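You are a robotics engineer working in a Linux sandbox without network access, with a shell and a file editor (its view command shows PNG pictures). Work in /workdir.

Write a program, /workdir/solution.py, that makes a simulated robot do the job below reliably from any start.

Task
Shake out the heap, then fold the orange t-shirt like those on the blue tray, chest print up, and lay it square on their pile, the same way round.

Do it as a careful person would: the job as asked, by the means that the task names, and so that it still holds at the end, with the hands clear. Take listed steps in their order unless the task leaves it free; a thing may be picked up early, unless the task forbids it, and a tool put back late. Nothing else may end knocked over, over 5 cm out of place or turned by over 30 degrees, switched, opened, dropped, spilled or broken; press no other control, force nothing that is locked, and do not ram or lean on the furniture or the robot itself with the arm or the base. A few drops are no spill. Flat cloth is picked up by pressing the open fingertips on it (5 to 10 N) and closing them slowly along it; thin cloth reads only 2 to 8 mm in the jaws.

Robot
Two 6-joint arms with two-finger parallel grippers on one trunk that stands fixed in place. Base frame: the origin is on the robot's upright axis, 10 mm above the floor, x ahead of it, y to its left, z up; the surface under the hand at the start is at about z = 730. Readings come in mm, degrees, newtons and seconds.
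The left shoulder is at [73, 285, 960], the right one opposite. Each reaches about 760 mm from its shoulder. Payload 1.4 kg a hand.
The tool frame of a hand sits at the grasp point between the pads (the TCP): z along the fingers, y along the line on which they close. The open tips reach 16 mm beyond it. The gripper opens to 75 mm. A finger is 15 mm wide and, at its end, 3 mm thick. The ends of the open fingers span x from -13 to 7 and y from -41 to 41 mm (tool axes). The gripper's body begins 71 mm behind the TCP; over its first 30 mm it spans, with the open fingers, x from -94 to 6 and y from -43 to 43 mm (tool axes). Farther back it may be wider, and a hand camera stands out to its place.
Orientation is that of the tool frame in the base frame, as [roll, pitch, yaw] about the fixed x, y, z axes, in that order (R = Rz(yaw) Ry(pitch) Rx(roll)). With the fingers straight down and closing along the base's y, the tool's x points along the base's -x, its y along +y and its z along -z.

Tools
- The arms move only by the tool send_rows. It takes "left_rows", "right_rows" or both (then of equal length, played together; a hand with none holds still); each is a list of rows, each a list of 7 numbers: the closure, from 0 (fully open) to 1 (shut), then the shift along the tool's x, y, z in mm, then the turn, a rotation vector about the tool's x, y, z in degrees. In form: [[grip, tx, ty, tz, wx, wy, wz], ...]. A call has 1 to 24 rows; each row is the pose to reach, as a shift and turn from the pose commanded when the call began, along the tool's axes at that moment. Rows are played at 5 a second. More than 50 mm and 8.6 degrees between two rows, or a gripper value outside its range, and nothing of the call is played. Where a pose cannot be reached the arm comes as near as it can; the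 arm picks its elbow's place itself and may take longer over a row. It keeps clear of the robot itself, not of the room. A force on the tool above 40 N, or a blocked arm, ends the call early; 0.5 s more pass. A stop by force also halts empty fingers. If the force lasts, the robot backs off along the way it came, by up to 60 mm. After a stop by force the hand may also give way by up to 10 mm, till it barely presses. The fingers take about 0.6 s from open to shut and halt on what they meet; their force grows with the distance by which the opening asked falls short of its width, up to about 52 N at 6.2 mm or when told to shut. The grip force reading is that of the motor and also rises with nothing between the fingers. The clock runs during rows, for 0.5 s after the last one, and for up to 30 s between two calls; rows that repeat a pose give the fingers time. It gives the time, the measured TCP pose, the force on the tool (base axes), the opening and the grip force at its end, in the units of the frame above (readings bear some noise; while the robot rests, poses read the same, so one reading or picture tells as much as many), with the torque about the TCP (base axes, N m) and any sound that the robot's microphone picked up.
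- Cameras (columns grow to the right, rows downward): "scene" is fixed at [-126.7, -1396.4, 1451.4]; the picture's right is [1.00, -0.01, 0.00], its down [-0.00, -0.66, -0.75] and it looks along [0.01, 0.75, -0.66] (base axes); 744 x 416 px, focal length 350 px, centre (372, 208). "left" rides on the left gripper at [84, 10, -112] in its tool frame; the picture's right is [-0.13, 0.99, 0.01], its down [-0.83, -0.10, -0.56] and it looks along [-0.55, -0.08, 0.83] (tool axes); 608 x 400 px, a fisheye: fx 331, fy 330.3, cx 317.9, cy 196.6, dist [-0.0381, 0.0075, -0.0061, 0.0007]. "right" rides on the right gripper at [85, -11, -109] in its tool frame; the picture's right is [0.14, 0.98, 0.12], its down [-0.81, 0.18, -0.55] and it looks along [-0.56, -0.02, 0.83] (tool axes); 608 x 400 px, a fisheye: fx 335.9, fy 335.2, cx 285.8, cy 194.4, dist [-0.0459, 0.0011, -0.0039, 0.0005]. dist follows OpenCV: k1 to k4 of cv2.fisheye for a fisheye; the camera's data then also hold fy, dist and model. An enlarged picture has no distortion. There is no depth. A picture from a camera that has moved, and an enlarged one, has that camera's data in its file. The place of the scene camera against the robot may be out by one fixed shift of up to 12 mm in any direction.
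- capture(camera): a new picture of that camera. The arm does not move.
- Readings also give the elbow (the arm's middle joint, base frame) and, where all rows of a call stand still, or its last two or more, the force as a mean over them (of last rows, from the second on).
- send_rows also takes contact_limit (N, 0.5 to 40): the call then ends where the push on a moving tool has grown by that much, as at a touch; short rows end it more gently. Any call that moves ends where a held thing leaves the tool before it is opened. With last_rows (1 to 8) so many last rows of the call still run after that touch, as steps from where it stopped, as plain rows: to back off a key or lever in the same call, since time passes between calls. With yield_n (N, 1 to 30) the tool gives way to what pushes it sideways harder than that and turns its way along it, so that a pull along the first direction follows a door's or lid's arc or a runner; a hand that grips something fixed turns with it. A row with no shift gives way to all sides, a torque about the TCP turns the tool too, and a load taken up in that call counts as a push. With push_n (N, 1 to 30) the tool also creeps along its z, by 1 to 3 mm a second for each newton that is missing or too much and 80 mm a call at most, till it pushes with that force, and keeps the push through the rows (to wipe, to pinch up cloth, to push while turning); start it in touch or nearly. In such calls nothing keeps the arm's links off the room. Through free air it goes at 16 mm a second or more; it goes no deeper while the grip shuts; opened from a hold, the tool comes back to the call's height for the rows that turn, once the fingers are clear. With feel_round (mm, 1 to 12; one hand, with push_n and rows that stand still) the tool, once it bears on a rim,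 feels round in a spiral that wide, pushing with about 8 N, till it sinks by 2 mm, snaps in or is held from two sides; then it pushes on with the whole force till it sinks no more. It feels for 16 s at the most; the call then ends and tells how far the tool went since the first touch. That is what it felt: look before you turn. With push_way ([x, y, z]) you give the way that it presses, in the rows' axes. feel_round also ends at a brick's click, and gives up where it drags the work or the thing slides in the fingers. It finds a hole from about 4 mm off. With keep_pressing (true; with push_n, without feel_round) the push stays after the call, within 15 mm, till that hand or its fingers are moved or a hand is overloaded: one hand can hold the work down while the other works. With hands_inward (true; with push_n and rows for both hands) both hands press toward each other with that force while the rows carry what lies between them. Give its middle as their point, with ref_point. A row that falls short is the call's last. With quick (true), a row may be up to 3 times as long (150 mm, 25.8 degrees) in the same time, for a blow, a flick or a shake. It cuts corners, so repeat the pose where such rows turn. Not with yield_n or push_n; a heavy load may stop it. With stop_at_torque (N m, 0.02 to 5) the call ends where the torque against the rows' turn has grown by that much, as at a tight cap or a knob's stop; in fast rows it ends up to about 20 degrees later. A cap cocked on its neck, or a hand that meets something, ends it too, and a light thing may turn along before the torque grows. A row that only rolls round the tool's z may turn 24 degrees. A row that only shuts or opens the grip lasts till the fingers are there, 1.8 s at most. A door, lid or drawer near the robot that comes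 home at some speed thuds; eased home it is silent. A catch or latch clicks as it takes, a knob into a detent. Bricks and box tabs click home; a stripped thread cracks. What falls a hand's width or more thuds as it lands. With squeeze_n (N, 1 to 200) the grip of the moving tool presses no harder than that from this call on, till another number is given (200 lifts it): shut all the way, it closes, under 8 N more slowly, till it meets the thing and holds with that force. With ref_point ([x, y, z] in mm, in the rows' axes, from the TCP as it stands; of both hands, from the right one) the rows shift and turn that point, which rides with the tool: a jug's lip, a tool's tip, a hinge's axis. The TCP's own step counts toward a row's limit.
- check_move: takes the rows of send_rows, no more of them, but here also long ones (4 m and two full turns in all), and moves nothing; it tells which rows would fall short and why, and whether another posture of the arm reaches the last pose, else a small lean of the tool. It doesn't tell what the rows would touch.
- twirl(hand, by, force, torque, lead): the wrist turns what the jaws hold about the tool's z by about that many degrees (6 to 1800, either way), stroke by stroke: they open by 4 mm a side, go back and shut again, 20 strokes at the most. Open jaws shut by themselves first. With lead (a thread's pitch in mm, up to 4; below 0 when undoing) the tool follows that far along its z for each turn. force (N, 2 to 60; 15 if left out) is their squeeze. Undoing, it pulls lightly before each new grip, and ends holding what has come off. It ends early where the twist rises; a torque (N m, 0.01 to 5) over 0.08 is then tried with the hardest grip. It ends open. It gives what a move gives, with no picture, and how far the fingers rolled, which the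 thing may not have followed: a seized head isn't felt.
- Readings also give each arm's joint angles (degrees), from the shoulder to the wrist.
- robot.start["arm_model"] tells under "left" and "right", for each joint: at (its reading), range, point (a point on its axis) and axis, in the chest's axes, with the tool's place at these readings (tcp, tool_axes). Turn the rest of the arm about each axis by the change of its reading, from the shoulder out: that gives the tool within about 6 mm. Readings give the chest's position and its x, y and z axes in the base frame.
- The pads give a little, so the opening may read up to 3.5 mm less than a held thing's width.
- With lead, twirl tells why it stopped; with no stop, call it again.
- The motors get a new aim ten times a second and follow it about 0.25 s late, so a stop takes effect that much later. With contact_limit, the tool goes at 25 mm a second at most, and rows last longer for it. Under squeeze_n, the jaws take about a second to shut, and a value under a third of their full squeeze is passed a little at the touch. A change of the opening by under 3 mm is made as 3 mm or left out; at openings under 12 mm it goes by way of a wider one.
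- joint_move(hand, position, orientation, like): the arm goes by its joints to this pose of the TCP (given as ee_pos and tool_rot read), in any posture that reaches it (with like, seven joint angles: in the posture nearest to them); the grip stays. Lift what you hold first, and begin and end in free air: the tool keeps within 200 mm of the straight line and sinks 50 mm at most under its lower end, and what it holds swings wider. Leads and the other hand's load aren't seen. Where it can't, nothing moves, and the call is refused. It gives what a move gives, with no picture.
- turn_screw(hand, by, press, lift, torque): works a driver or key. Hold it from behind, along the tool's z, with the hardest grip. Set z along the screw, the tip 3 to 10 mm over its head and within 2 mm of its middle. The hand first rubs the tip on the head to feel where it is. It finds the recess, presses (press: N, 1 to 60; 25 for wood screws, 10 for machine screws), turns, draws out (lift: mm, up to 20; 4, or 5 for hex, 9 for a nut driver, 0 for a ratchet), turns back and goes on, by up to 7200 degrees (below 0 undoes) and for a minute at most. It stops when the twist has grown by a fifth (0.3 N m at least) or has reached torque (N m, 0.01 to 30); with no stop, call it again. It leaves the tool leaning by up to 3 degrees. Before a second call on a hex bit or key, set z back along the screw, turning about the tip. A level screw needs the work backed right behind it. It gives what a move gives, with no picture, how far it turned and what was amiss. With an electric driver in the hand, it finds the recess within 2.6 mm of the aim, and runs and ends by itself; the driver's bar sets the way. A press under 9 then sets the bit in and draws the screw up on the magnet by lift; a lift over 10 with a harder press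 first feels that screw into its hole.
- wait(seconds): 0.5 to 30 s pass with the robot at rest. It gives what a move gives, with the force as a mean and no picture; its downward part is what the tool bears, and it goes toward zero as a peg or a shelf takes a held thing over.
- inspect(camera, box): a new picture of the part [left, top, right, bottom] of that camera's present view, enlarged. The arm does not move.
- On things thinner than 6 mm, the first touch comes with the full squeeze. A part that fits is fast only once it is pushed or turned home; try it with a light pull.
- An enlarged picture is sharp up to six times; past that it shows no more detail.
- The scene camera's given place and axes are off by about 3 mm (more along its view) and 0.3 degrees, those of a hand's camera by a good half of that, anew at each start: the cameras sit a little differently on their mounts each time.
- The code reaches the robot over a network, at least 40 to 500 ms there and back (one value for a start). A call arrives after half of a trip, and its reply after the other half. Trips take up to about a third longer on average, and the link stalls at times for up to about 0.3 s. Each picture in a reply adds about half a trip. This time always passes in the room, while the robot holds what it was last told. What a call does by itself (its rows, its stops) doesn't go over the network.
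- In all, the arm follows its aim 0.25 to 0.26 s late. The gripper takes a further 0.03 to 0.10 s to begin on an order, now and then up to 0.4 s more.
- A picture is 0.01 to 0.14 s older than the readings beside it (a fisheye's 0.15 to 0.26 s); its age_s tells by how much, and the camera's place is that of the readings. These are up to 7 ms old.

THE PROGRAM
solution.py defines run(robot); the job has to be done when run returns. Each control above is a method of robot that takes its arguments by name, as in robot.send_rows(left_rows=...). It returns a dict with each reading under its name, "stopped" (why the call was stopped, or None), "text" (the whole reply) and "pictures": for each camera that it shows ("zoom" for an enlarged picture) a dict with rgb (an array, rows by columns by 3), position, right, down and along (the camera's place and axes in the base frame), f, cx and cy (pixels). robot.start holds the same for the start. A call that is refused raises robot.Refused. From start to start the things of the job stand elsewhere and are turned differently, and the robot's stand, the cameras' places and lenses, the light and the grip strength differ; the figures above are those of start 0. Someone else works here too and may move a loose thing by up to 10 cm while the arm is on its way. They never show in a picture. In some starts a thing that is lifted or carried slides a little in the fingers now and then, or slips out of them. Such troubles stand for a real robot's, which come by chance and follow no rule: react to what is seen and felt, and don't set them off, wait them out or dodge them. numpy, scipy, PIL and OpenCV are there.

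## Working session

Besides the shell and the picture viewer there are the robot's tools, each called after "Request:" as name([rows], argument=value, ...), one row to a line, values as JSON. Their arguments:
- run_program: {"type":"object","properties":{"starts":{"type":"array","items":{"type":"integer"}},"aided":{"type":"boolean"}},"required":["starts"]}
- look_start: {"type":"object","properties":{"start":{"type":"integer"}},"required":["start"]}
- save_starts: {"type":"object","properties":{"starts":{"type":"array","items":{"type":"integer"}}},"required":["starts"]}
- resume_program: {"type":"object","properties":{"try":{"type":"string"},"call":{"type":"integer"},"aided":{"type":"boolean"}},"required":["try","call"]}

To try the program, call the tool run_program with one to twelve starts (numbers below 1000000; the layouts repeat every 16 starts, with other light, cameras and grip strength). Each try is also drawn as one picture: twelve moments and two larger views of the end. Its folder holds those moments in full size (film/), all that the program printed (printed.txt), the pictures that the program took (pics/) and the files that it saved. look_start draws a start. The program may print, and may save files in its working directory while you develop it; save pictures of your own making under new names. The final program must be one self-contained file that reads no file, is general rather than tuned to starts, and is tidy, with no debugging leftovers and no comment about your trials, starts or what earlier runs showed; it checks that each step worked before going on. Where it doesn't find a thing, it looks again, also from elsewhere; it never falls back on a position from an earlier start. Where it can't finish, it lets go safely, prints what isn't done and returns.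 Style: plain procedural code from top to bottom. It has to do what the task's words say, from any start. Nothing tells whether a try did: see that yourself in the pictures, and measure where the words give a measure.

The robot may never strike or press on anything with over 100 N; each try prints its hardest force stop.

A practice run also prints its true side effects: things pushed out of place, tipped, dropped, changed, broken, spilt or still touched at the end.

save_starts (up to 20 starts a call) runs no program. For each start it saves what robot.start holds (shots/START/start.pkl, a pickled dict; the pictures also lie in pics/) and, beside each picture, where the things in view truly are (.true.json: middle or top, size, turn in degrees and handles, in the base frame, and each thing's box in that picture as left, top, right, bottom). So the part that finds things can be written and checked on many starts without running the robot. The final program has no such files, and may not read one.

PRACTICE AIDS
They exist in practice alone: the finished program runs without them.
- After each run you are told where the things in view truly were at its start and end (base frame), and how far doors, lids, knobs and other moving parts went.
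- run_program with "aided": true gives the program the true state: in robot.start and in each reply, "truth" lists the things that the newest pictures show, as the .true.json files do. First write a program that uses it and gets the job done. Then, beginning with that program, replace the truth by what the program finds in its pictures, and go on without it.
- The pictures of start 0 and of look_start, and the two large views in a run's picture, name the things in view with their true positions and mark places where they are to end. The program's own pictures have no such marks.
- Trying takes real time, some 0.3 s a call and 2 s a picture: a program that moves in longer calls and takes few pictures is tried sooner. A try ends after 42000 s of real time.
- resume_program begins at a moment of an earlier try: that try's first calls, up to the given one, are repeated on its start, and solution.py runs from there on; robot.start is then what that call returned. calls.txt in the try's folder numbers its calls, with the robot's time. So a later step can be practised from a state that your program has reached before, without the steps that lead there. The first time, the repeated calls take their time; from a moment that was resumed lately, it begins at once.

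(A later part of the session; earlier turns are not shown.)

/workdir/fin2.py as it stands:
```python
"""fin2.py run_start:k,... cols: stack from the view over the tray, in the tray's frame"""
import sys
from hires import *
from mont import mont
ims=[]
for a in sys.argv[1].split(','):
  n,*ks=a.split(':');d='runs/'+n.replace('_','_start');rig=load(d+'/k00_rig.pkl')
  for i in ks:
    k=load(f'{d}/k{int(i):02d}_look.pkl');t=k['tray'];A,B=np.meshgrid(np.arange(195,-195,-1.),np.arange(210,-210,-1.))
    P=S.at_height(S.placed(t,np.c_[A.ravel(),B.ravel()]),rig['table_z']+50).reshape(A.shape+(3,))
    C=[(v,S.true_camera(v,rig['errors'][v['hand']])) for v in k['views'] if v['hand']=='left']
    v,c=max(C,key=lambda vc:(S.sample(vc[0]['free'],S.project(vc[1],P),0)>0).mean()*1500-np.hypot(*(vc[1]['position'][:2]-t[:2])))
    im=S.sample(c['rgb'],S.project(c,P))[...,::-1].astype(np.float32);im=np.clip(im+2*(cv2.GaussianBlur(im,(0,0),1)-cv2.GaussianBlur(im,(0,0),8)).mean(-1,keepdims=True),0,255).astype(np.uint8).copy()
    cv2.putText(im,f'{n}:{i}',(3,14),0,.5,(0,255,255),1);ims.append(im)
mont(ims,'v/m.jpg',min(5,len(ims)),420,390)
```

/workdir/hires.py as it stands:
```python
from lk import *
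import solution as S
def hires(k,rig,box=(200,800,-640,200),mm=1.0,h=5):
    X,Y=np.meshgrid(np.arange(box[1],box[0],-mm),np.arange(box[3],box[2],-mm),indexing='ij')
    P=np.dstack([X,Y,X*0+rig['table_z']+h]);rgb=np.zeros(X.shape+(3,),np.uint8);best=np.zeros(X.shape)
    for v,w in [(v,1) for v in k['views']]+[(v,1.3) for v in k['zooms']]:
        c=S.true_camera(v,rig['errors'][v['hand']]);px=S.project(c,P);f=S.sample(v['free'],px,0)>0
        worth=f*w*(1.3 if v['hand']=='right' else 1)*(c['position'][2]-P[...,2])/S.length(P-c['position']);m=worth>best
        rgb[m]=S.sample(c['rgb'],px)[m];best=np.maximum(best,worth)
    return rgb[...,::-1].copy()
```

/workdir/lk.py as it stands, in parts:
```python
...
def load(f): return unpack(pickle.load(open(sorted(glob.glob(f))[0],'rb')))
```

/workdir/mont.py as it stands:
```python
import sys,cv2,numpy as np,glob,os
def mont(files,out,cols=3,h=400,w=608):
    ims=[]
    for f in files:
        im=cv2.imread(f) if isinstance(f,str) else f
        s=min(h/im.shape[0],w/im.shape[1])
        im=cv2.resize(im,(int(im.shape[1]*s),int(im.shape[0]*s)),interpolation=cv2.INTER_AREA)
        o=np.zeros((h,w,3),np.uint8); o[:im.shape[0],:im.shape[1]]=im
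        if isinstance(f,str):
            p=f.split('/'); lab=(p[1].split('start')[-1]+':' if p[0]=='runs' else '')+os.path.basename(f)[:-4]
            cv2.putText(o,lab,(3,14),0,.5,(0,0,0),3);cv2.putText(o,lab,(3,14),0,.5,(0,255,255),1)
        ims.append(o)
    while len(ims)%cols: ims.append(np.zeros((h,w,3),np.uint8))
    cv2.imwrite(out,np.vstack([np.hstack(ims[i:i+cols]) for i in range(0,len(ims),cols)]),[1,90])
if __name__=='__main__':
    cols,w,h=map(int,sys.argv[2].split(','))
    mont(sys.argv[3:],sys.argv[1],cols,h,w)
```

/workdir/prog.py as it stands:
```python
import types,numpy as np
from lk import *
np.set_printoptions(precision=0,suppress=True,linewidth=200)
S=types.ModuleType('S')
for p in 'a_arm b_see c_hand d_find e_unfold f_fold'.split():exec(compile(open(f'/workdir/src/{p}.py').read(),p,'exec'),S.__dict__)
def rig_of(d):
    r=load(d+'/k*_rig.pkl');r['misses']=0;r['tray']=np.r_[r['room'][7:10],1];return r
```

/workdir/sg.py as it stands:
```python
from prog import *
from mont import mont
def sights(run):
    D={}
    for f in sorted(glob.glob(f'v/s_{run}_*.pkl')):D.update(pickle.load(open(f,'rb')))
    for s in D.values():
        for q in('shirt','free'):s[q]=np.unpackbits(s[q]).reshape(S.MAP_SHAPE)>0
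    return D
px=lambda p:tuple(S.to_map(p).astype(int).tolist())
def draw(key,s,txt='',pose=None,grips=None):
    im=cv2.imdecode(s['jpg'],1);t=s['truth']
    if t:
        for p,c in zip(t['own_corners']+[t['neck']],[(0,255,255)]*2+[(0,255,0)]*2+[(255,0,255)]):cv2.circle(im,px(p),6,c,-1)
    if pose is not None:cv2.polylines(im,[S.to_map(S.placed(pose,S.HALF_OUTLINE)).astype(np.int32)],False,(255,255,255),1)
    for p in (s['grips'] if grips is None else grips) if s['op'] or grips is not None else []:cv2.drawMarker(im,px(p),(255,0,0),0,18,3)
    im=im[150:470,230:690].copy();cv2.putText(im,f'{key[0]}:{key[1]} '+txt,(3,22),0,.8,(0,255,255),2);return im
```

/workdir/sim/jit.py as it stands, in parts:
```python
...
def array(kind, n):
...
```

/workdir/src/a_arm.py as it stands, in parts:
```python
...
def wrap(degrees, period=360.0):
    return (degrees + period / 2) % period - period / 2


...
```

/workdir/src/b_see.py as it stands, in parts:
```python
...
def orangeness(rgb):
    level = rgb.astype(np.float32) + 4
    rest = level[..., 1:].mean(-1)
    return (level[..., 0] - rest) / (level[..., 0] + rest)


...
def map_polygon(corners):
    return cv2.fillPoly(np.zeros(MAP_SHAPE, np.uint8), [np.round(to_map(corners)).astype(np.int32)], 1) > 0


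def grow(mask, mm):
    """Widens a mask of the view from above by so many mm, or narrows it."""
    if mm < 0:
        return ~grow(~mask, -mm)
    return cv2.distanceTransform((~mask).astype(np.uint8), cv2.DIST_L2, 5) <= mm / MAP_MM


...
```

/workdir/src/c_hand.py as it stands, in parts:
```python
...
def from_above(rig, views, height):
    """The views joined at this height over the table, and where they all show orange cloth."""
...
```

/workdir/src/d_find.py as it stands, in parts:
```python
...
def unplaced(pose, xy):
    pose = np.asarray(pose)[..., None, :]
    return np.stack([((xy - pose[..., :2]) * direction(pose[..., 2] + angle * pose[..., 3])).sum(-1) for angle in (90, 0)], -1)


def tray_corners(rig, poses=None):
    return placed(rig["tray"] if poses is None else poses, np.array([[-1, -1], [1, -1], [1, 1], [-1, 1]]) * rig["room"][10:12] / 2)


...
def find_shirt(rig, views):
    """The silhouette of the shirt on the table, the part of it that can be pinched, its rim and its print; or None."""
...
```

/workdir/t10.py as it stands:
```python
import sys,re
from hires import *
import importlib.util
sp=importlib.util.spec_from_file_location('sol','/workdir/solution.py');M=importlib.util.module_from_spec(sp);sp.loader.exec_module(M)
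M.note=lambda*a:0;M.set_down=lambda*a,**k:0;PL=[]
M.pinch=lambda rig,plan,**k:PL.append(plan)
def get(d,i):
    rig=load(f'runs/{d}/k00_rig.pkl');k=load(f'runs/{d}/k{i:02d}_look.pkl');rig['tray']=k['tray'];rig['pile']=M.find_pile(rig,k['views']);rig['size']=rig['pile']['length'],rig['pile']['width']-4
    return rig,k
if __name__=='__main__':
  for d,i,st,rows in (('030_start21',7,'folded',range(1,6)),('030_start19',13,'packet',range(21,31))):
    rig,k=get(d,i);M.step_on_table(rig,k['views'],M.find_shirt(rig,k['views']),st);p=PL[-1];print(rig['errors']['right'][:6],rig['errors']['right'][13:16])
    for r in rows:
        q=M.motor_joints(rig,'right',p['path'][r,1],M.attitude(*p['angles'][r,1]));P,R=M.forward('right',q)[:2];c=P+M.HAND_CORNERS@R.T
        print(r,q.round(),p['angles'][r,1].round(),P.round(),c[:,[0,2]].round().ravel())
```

```bash
cd /workdir && export OMP_NUM_THREADS=1 && cat > t22.py <<'E'
from t10 import *
from mont import mont
d='033_start34';ims=[]
for i in (2,3):
    rig,k=get(d,i)
    ims+=[v['cam']['rgb'][...,::-1] for v in k['views'] if v['hand']=='right' or 0][:4]
    ims+=[k['views'][2]['cam']['rgb'][...,::-1],k['side']['rgb'][...,::-1]]
    rgb,cl=M.from_above(rig,k['views'],7.);ims+=[rgb[...,::-1].copy(),np.dstack([cl*255]*3).astype(np.uint8)]
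mont(ims,'v/m.jpg',4,300,456)
E
python3 t22.py; grep -n -B1 -A22 "STATE heap" runs/033_start34/log.txt | cut -c1-230 | sed -n 7,52p
```

```text
16-LOOK 1
17-TRAY [454.3 369.5 -11.4   1. ] calls 45 HEIGHT False
18-PILE [617.6 341.5 169.2   1. ] (np.float64(339.439340899373), np.float64(272.99727020725874))
19-PLAN shake_with_one_hand 37 6.0 14 0 [ 286.  -192.   737.1] [10.8 -8.5  0. ] [580.1 127.2 762.1] [16.3 32.1 35.6]
20-[58.6 +6.3 w3/66] send_rows n10 Q  l: [ 312.9  329.2 1203. ] F[-0.2 -0.3 -4. ] g0.0/32.7 r: [ 317.7 -176.3  921.2] F[ 0.9 -0.1  0.3] g50.6/0.1
21-[62.7 +4.1 w103/169] send_rows n13 Q  r: [ 297.3 -194.1  755.7] F[ 2.5 -0.7 11.3] g6.1/35.9
22-[68.7 +6.0 w178/347] send_rows n24 Q  r: [ 374.  -403.9 1333.3] F[ 0.8  0.3 -1.6] g4.7/46.3
23-[73.0 +4.3 w93/439] send_rows n15 Q  r: [550.4  93.6 945.8] F[6.5 3.7 0.6] g35.6/0.2
24-STATE bunch None calls 49
25-[76.8 +3.8 w78/517] send_rows n15 Q  l: [ 503.9  307.5 1178.6] F[ 1.2 -1.   2.3] g0.0/32.7 r: [ 502.5 -305.4 1172.9] F[ 2.1  0.2 -0.2] g0.0/6.6
26-[82.3 +5.5 w60/592] send_rows n17 Q  l: [ 472.7  154.7 1202.3] F[0.8 0.8 1.3] g0.0/32.5 r: [ 475.5 -156.5 1194.1] F[ 2.2  0.3 -0.5] g0.0/7.8
27-[85.6 +3.3 w30/636] send_rows n6 Q  l: [ 463.5  428.9 1237.8] F[0.3 0.7 1.3] g0.0/32.4 r: [ 502.6 -341.9 1142.4] F[ 1.6 -0.4 -0.4] g0.0/7.0
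28-[88.5 +2.9 w26/677] send_rows n4 Q  l: [ 376.9  340.1 1172.8] F[-0.9  1.  -1.4] g0.0/32.5 r: [ 369.  -334.1 1171.1] F[-1.  -0.3 -2.1] g0.0/6.9
29-LOOK 2
30-TRAY [454.3 371.5 -11.4   1. ] calls 62 HEIGHT 39.0
31-PLAN shake_with_one_hand 37 7.0 18 0 [ 448.  -212.   737.1] [0.6 2.3 0. ] [579.9 129.2 762.1] [16.4 32.3 35.8]
32-[94.2 +5.7 w48/758] send_rows n10 Q  l: [ 314.1  328.1 1204.3] F[ 0.9 -0.4  1.6] g0.0/32.8 r: [ 456.7 -213.5  922.1] F[2.9 1.  0.3] g50.4/0.0
33-[98.1 +3.9 w7/764] send_rows n13 Q  r: [ 451.5 -214.5  752. ] F[ 0.4 -0.4  5.2] g0.0/1.2
--
46-[124.8 +1.2 w1/786] send_rows n1   l: [ 349.   354.9 1164.5] F[ 0.3 -0.1  0.6] g34.0/0.0 r: [ 346.8 -352.  1164.4] F[ 0.2  0.7 -0.1] g34.0/0.0
47:STATE heap None calls 85
48-[131.3 +6.5 w3/791] send_rows n17 Q  l: [ 453.5  373.2 1182.6] F[-3.1  0.2 -4. ] g0.0/17.6 r: [ 454.  -374.4 1183.6] F[ 0.5 -0.3  1. ] g0.0/42.1
49-[136.8 +5.5 w3/795] send_rows n17 Q  l: [ 445.8  207.6 1206.7] F[-2.3 -0.6 -3.3] g0.0/17.6 r: [ 445.7 -209.5 1206.4] F[ 0.   0.2 -0.1] g0.0/42.0
50-[139.9 +3.1 w1/798] send_rows n5 Q  l: [ 461.7  429.8 1236.2] F[-2.  -1.7 -3.5] g0.0/17.2 r: [ 453.1 -387.  1150.2] F[-3.1  0.8 -3. ] g0.0/42.2
51-[142.7 +2.8 w1/801] send_rows n4 Q  l: [ 320.   361.  1153.2] F[0.4 0.2 1.5] g0.0/16.9 r: [ 318.  -361.3 1154.8] F[-0.2  0.8 -0.2] g0.0/42.6
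52-LOOK 4
53-TRAY [454.3 371.5 -11.4   1. ] calls 98 HEIGHT 39.0
54-TROUBLE the loose shirt is not in sight
55-[146.9 +4.2 w1/806] send_rows n2   l: [ 318.8  360.2 1152.1] F[-0.4 -0.3  0. ] g34.0/0.0 r: [ 319.5 -362.4 1152.5] F[-0.5 -0.3 -0.5] g34.0/0.1
56-[148.0 +1.1 w1/807] send_rows n1   l: [ 318.8  360.2 1152.1] F[-0.1 -0.2  0.2] g34.0/0.0 r: [ 319.5 -362.4 1152.5] F[-0.4  0.5  0.1] g34.0/0.1
57:STATE heap None calls 102
58-[154.7 +6.7 w3/810] send_rows n18 Q  l: [ 500.1  308.  1177.4] F[-1.4  1.1 -1.3] g0.0/17.5 r: [ 500.8 -308.2 1177.3] F[-5.9 -1.6 -5. ] g0.0/17.4
59-[160.1 +5.4 w3/815] send_rows n17 Q  l: [ 473.2  154.6 1200.9] F[ 3.2 -0.6  2.4] g0.0/16.8 r: [ 473.1 -156.6 1201.6] F[ 0.5 -0.8  0.3] g0.0/17.2
60-[163.3 +3.2 w1/818] send_rows n6 Q  l: [ 463.7  431.3 1236.3] F[1.4 1.  1.2] g0.0/17.0 r: [ 508.6 -343.2 1148.9] F[-0.7 -0.6 -1. ] g0.0/17.3
61-[166.2 +2.9 w1/821] send_rows n4 Q  l: [ 376.8  339.3 1174.1] F[0.5 0.1 0.5] g0.0/17.1 r: [ 371.5 -335.4 1174.6] F[-0.6  0.4  0.1] g0.0/16.9
62-LOOK 5
63-TRAY [454.3 371.5 -11.4   1. ] calls 115 HEIGHT 39.0
64-TROUBLE the loose shirt is not in sight
65-[170.4 +4.2 w1/826] send_rows n2   l: [ 375.3  339.3 1172.8] F[0.6 0.  1.4] g34.0/0.2 r: [ 373.4 -335.5 1172.4] F[-1.3 -0.7  0.4] g34.0/0.0
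66-[171.5 +1.1 w1/827] send_rows n1   l: [ 375.3  339.3 1172.8] F[0.6 0.4 1.2] g34.0/0.1 r: [ 373.4 -335.5 1172.4] F[-0.4  0.1  0.2] g34.0/0.1
67:STATE heap None calls 119
68-[178.0 +6.5 w3/831] send_rows n17 Q  l: [ 479.5  342.9 1181.3] F[ 5.8 -1.8  5.2] g0.0/42.5 r: [ 479.1 -341.4 1181.6] F[-1.1 -0.8 -1. ] g0.0/42.2
69-[183.6 +5.6 w3/836] send_rows n17 Q  l: [ 461.5  183.1 1204.8] F[4.1 0.5 4.9] g0.0/42.4 r: [ 460.  -183.2 1206.6] F[ 0.  -0.2  1.3] g0.0/42.4
70-[186.8 +3.2 w1/839] send_rows n6 Q  l: [ 462.4  430.4 1235.9] F[0.7 0.6 1.7] g0.0/42.3 r: [ 479.  -368.  1149.3] F[-2.1  1.3 -3.4] g0.0/42.3
71-[189.6 +2.8 w1/842] send_rows n4 Q  l: [ 349.6  352.9 1165.2] F[0.6 0.2 2.8] g0.0/42.3 r: [ 344.5 -352.1 1164.1] F[-0.1  0.2  0. ] g0.0/41.8
72-LOOK 6
```

View /workdir/v/m.jpg

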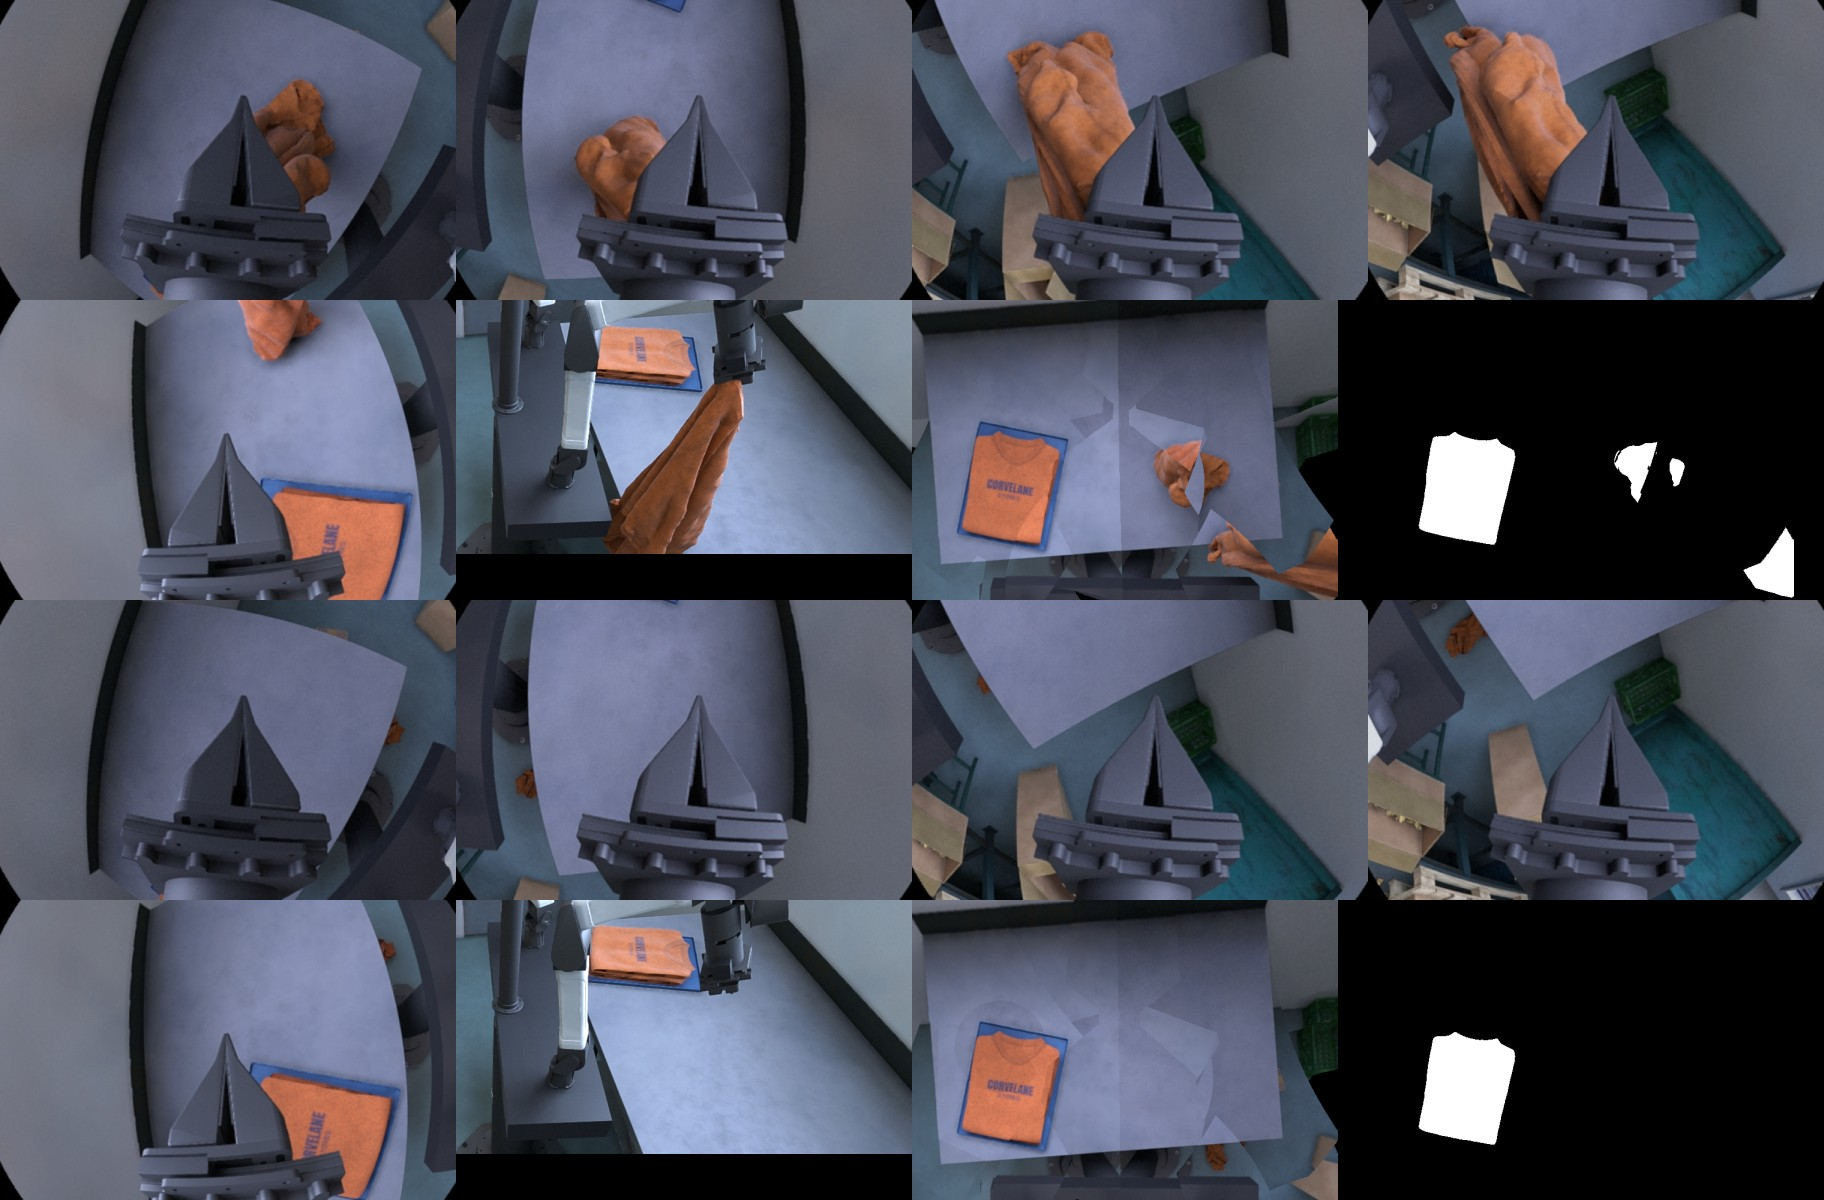

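```bash
cd /workdir && export OMP_NUM_THREADS=1 && cat > t23.py <<'E'
from sg import *
A=[]
for r in ('030','031','033'):
    for k,s in sights(r).items():A.append((s['shirt'].sum()*4,r,k,s['state']))
A.sort();print(len(A));[print(a) for a in A[:14]]
E
python3 t23.py; cat t14.py t15.py; python3 - <<'E'
from hires import *
k=load('runs/033_start30/k14_look.pkl')
for n,t in k['truth'].items():
    if 'shirt' in n or 'tray' in n:print(n,t)
E
```

```text
935
(np.int64(33612), '030', (19, 14), 'laid')
(np.int64(33680), '033', (36, 1), 'heap')
(np.int64(37288), '033', (40, 1), 'heap')
(np.int64(37888), '031', (24, 1), 'heap')
(np.int64(39512), '031', (37, 1), 'heap')
(np.int64(39520), '030', (20, 1), 'heap')
(np.int64(39872), '030', (21, 1), 'heap')
(np.int64(40344), '030', (31, 1), 'heap')
(np.int64(40540), '031', (32, 1), 'heap')
(np.int64(40732), '033', (32, 1), 'heap')
(np.int64(41008), '031', (47, 1), 'heap')
(np.int64(41084), '030', (23, 1), 'heap')
(np.int64(41484), '033', (42, 1), 'heap')
(np.int64(41540), '030', (19, 1), 'heap')
from t10 import *
import glob,pickle
from multiprocessing import Pool
def one(a):
    d,i,e=a
    rig,k=get(d,i);s=M.find_shirt(rig,k['views']);pk=M.measure(s['shirt'],90.);t=k['truth']['orange t-shirt']
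    out=dict(d=d,i=i,pk=pk,t0=t,pile=rig['pile'],e=e,after=[])
    for j in (i+1,i+2):
        try:k=load(f'{d}/k{j:02d}_look.pkl') if 0 else load(f'runs/{d}/k{j:02d}_look.pkl')
        except Exception: continue
        rig['tray']=k['tray'];h=M.pile_height(rig,k['views'])
        o=dict(T=k['truth'],pose=M.pile_pose(rig),h=h,tray=k['tray'],corners=M.tray_corners(rig))
        for z in (20,35,54,h):
            rgb,cloth=M.from_above(rig,k['views'],z);o['h' if z is h else z]=(cv2.imencode('.png',rgb)[1],np.packbits(cloth))
        o['height']=h
        out['after'].append(o)
    return out
J=[]
for d in sorted(glob.glob('runs/'+sys.argv[1]+'_start*')):
    for s in open(d+'/log.txt').read().split('STATE ')[1:]:
        m=re.search(r'PLAN lay_on_pile[^\[]*'+r'\[([^\]]*)\] ?'*4,s)
        if m:J.append((d[5:],int(re.search(r'LOOK (\d+)',s)[1]),[np.array(m[q].split(),float).reshape(2,3) for q in(1,2,3,4)]))
with Pool(6) as p:R=p.map(one,J)
pickle.dump(R,open('v/lay.pkl','wb'))
from t10 import *
import pickle
R=pickle.load(open('v/lay.pkl','rb'))
f=lambda a:' '.join('%d,%d'%tuple(x) for x in np.atleast_2d(a))
u=lambda p,q:M.unplaced(p,np.atleast_2d(q)[:,:2]);D=[]
for r in R:
    pk=r['pk'];t=r['t0']
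    a=r['after'][0];t1=a['T']['orange t-shirt'];P=a['pose'];hc=u(P,r['e'][2]).mean(0)
    n0=u(pk['pose'],t['neck'])[0];n1=u(P,t1['neck'])[0]*[-1,1]
    b=r['after'][1];t2=b['T']['orange t-shirt'];c=u(b['pose'],t2['corners'])*[-1,1];c=np.array(sorted(c,key=lambda p:(p[1]>170,p[0]<0)))
    p=max((v for q,v in b['T'].items() if q.startswith('folded')),key=lambda v:v['top_z'])
    sq=re.findall(r'LOOK %d\n(?:(?!LOOK).)*?SQUARE (\[.*?\]) (\[.*?\]) (\S+)'%(r['i']+2),open(f"runs/{r['d']}/log.txt").read(),re.S)[0]
    D.append(n1[0]+hc[0]-n0[0])
    print(r['d'][9:],r['i'],'w%d L%d h%d'%(pk['width'],pk['length'],pk['pose'][2]),'neck %d>%d d%d'%(n0[0],n1[0],D[-1]),'| S n',f(u(b['pose'],t2['neck'])*[-1,1]),'c',f(c),'hem',f(u(b['pose'],t2['own_corners'][0])*[-1,1]),'th%d'%(t2['top_z']-p['top_z']),'pile',f(u(b['pose'],p['centre'])*[-1,1]),'|',*[re.sub(r'\.\d?| {2,}',' ',x).replace('  ',' ') for x in sq[:2]],sq[2])
print(np.mean(D),np.std(D))
orange t-shirt {'name': 'orange t-shirt', 'centre': [472.0, 263.0, 797.0], 'corners': [[602.0, 99.0, 803.0], [641.0, 401.0, 784.0], [340.0, 402.0, 805.0], [304.0, 142.0, 795.0]], 'top_z': 824.0, 'own_corners': [[649.0, 369.0, 795.0], [621.0, 204.0, 802.0], [533.0, 299.0, 800.0], [530.0, 227.0, 803.0]], 'lies_open': 0.29, 'neck': [629.0, 238.0, 796.0]}
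folded orange t-shirt {'name': 'folded orange t-shirt', 'centre': [504.0, 259.0, 778.0], 'corners': [[643.0, 119.0, 786.0], [657.0, 382.0, 786.0], [340.0, 399.0, 777.0], [303.0, 150.0, 777.0]], 'top_z': 792.0}
folded orange t-shirt2 {'name': 'folded orange t-shirt', 'centre': [498.0, 253.0, 762.0], 'corners': [[630.0, 109.0, 767.0], [657.0, 368.0, 769.0], [342.0, 400.0, 761.0], [294.0, 156.0, 764.0]], 'top_z': 773.0}
shirt tray {'name': 'shirt tray', 'centre': [504.0, 254.0, 756.0], 'size': [315.0, 395.0, 12.0], 'yaw': -100.0, 'tilt': 0, 'foot_top_z': [750.0, 762.0]}
```

```bash
cd /workdir && export OMP_NUM_THREADS=1 && python3 fin2.py 033_30:14,033_32:20,033_36:69,033_40:69,033_41:38,033_42:84,033_43:13,033_44:33,033_46:34,033_49:18,033_51:65,033_36:16:37,033_40:21,033_41:21; cat runs/033_start30/printed.txt | tail -20
```

```text
The shirt is folded and lies on the pile.
```

View /workdir/v/m.jpg

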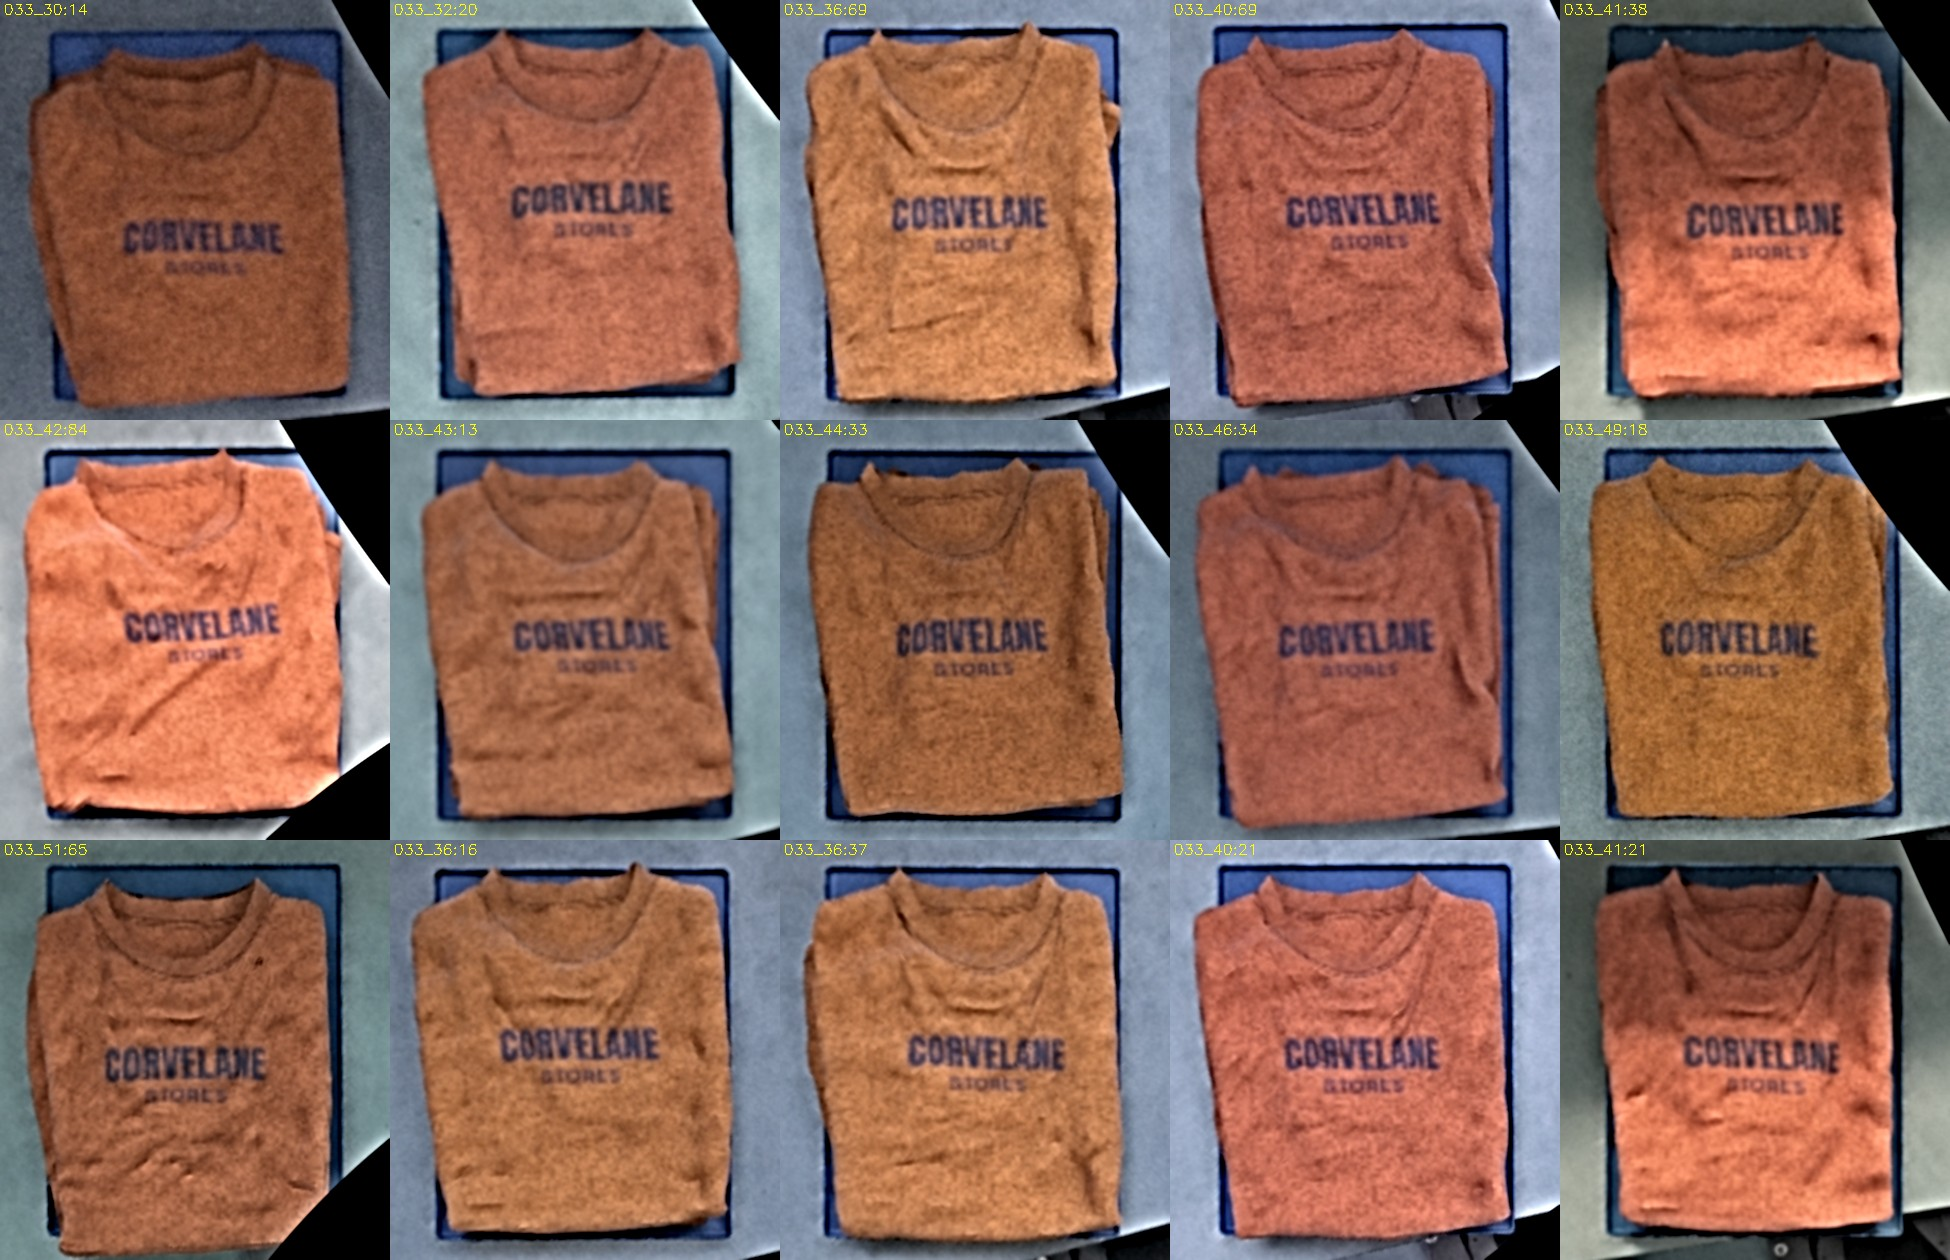

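```bash
cd /workdir && export OMP_NUM_THREADS=1 && cat > t24.py <<'E'
from t10 import *
import pickle
R=pickle.load(open('v/lay.pkl','rb'))
u=lambda p,q:M.unplaced(p,np.atleast_2d(q)[:,:2])*[-1,1]
srt=lambda c:np.array(sorted(c,key=lambda p:(p[1]>170,p[0]<0)))
f=lambda a:' '.join('%4d,%4d'%tuple(x) for x in np.atleast_2d(a))
A=[[],[]];B=[]
for r in R:
    o=''
    for j,b in enumerate(r['after']):
        t=b['T']['orange t-shirt'];c=srt(u(b['pose'],t['corners']))
        p=max((v for q,v in b['T'].items() if q.startswith('folded')),key=lambda v:v['top_z']);pc=srt(u(b['pose'],p['corners']))
        if np.abs(c-pc).max()>90:continue
        A[j].append(np.vstack([c,u(b['pose'],t['neck']),u(b['pose'],t['own_corners'][0])]));B.append(pc);o+=' | '+f(A[j][-1])
    print(r['d'][9:],'%2d'%r['i'],'P%4d,%3d,%4d'%(*r['pile']['pose'][:2],M.wrap(r['pile']['pose'][2]-180)),o)
for a in A+[B]:print(len(a),f(np.median(a,0)),' sd ',f(np.std(a,0)))
E
python3 t24.py
```

```text
30 12 P 663,228,  -9  |  159,  46 -143,  42  119, 355 -129, 330    1,  28  137,  31 |  165,  51 -138,  37  114, 348 -147, 338    2,  35  135,  38
32 18 P 642,245,  -7  |  155,  23 -116,   3  117, 344 -124, 310    4,   2   76,  44 |  159,  24 -122,   4  109, 342 -151, 311    5,   6   79,  49
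36 14 P 657,198, -12  |  166,  18 -119,   1  130, 343 -127, 321   13,  -4  115,  42 |  165,  20 -132,   9  127, 336 -139, 329   13,  -1  127,  33
36 35 P 630,218, -13  |  156,  19 -125,  14  120, 348 -119, 325    5,   0  151,  53 |  145,  24 -128,  13  131, 337 -144, 332    0,   5  152,  51
36 51 P 639,227,  -9  |  171,  25 -104,   3  115, 357 -113, 322   19,  -5  128,  75 |  166,  35 -114,   8  124, 355 -135, 321   15,   0  130,  77
36 67 P 629,224, -12  |  164,  22 -107,  -4  125, 348 -121, 320   28,  -8  131,  41 |  168,  32 -117,   3  127, 348 -137, 331   24,  -2  131,  44
40 19 P 595,260,  -7  |  161,  32 -124,  21  124, 357 -122, 330   21,  10  135,  38 |  158,  31 -131,  28  126, 349 -140, 329   16,  13  134,  40
40 66 P 590,275,  -2  |  152,  21 -118,  10  127, 358 -116, 320   26,   1  110,  60 |  152,  21 -118,  10  127, 358 -116, 320   26,   1  110,  60
41 19 P 607,199,  -6  |  143,  17 -128,  23  121, 339 -124, 327    7,   7  119,  18 |  145,  26 -134,  26  119, 334 -134, 335    6,   8  119,  19
41 36 P 637,252,  -6  |  140,  27 -119,  18  120, 347 -120, 333   15,  10  134,  37 |  155,  44 -128,  28  120, 341 -142, 337   14,  13  134,  36
42 14 P 645,232,  -6  |  172,  33 -126,  13  125, 354 -127, 317    7,   0  144,  50 |  174,  29 -120,  14  142, 328 -136, 324   11,   4  150,  48
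42 37 P 653,229,  -7  |  142,  30 -119,   5  127, 363 -128, 323   22,  -7  138,  93 |  145,  35 -130,  15  131, 352 -138, 336   18,  -1  139,  93
42 82 P 647,225,  -5  |  151,  23 -109,   2  137, 340 -141, 318   46,  -6  107,  58 |  110,  -9 -107,   5  135, 339 -146, 331   46,   1  109,  58
43 11 P 660,181, -16  |  156,  35 -106,  17  121, 350 -129, 314   17,   7  121,  50 |  162,  42 -100,  20  123, 346 -148, 327   18,  11  126,  51
44 12 P 665,241,  -6  |  150,  13 -106,   6   82, 307 -134, 316  -56,   0   72,  81 |  164,  20 -142,  15   78, 303 -165, 314  -37,  -8   80,  83
44 31 P 687,226,  -6  |  147,  19 -115,   6  121, 347 -137, 313   19,   3  115,  33 |  148,  24 -109,  14  121, 344 -146, 325   28,  11  130,  35
46 17 P 661,223,  -9  |  154,  25 -131,  22  120, 346 -112, 321   27,   6  145,  23 |  170,  41 -130,  21  118, 337 -136, 325   30,  10  148,  25
46 32 P 660,224,  -8  |  157,  29 -134,  42  119, 359 -115, 326   39,   7  109,  42 |  157,  31 -136,  43  124, 351 -138, 330   38,  11  108,  44
49 16 P 652,198,  -8  |  144,  15 -114,  17  131, 338 -119, 325    9,   8  105,  32 |  148,  16 -113,  24  131, 337 -128, 327   14,   9  111,  32
51 17 P 614,224, -12  |  166,  33 -110,  11  119, 369 -129, 325   10,   9  174, 100 |  166,  36 -122,  13  132, 356 -143, 333   -4,  11  181,  97
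51 31 P 575,234,  -4  |  166,  26 -120,  27  134, 358 -120, 332   25,   8  120,  59
51 63 P 587,253,  -6  |  154,  32 -128,  20  132, 362 -119, 335    8,  13  122,  61 |  151,  29 -128,  21  131, 359 -136, 345    5,  16  123,  59
22  155,  25 -119,  13  121, 349 -123, 322   16,   4  122,  47  sd     9,   7    9,  11   10,  12    7,   6   19,   8   22,  20
21  158,  29 -128,  15  126, 344 -139, 329   14,   8  130,  48  sd    13,  12   10,  10   12,  12    9,   7   16,   8   22,  20
43  149,  34 -112,   8  139, 327 -135, 345  sd     1,   2   11,  11   12,  11    2,   2
```

```bash
cd /workdir && export OMP_NUM_THREADS=1 && cat > t23.py <<'E'
from sg import *
from t10 import get,M
def ratio(rig,rgb,shirt):
    o=(M.orangeness(rgb)>0.2)&M.map_polygon(rig['table'])&~M.grow(M.map_polygon(M.tray_corners(rig)),40)
    return o.sum()/shirt.sum()
A=[]
for r in ('030','031','033'):
    for k,s in sights(r).items():
        if s['shirt'].sum()*4<130000:A.append((round(ratio(s['rig'],cv2.imdecode(s['jpg'],1)[...,::-1],s['shirt']),2),int(s['shirt'].sum()*4),r,k,s['state']))
A.sort(reverse=True);print(len(A));[print(*a) for a in A[:10]]
rig,k=get('033_start34',2);g=M.find_shirt(rig,k['views']);print(ratio(rig,M.from_above(rig,k['views'],7.)[0],g['shirt']),g['shirt'].sum()*4)
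E
python3 t23.py; grep -h TROUBLE runs/03[013]_*/log.txt | sort | uniq -c; grep -l "caught in a hand" runs/0*/log.txt
```

```text
402
2.57 33612 030 (19, 14) laid
1.11 33680 033 (36, 1) heap
1.1 41628 030 (25, 1) heap
1.09 37288 033 (40, 1) heap
1.08 43520 033 (41, 1) heap
1.07 45760 030 (29, 1) heap
1.07 44784 031 (45, 1) heap
1.06 41084 030 (23, 1) heap
1.06 41008 031 (47, 1) heap
1.06 39520 030 (20, 1) heap
2.146265560165975 15424
      4 TROUBLE a move ended early (it fell short)
      1 TROUBLE a move ended early (stopped in row 3 (right hand): the force on the tool passed its limit at 47 N (the readings are from after the stop); the commanded pose is now the measured one)
      1 TROUBLE a move ended early (stopped in row 8 (right hand): the held thing left the tool; the commanded pose is now the measured one)
      5 TROUBLE cloth is caught in a hand
     67 TROUBLE the fingers caught nothing
      2 TROUBLE the hands cannot go the way that is needed
      6 TROUBLE the loose shirt is not in sight
runs/033_start41/log.txt
runs/033_start44/log.txt
```

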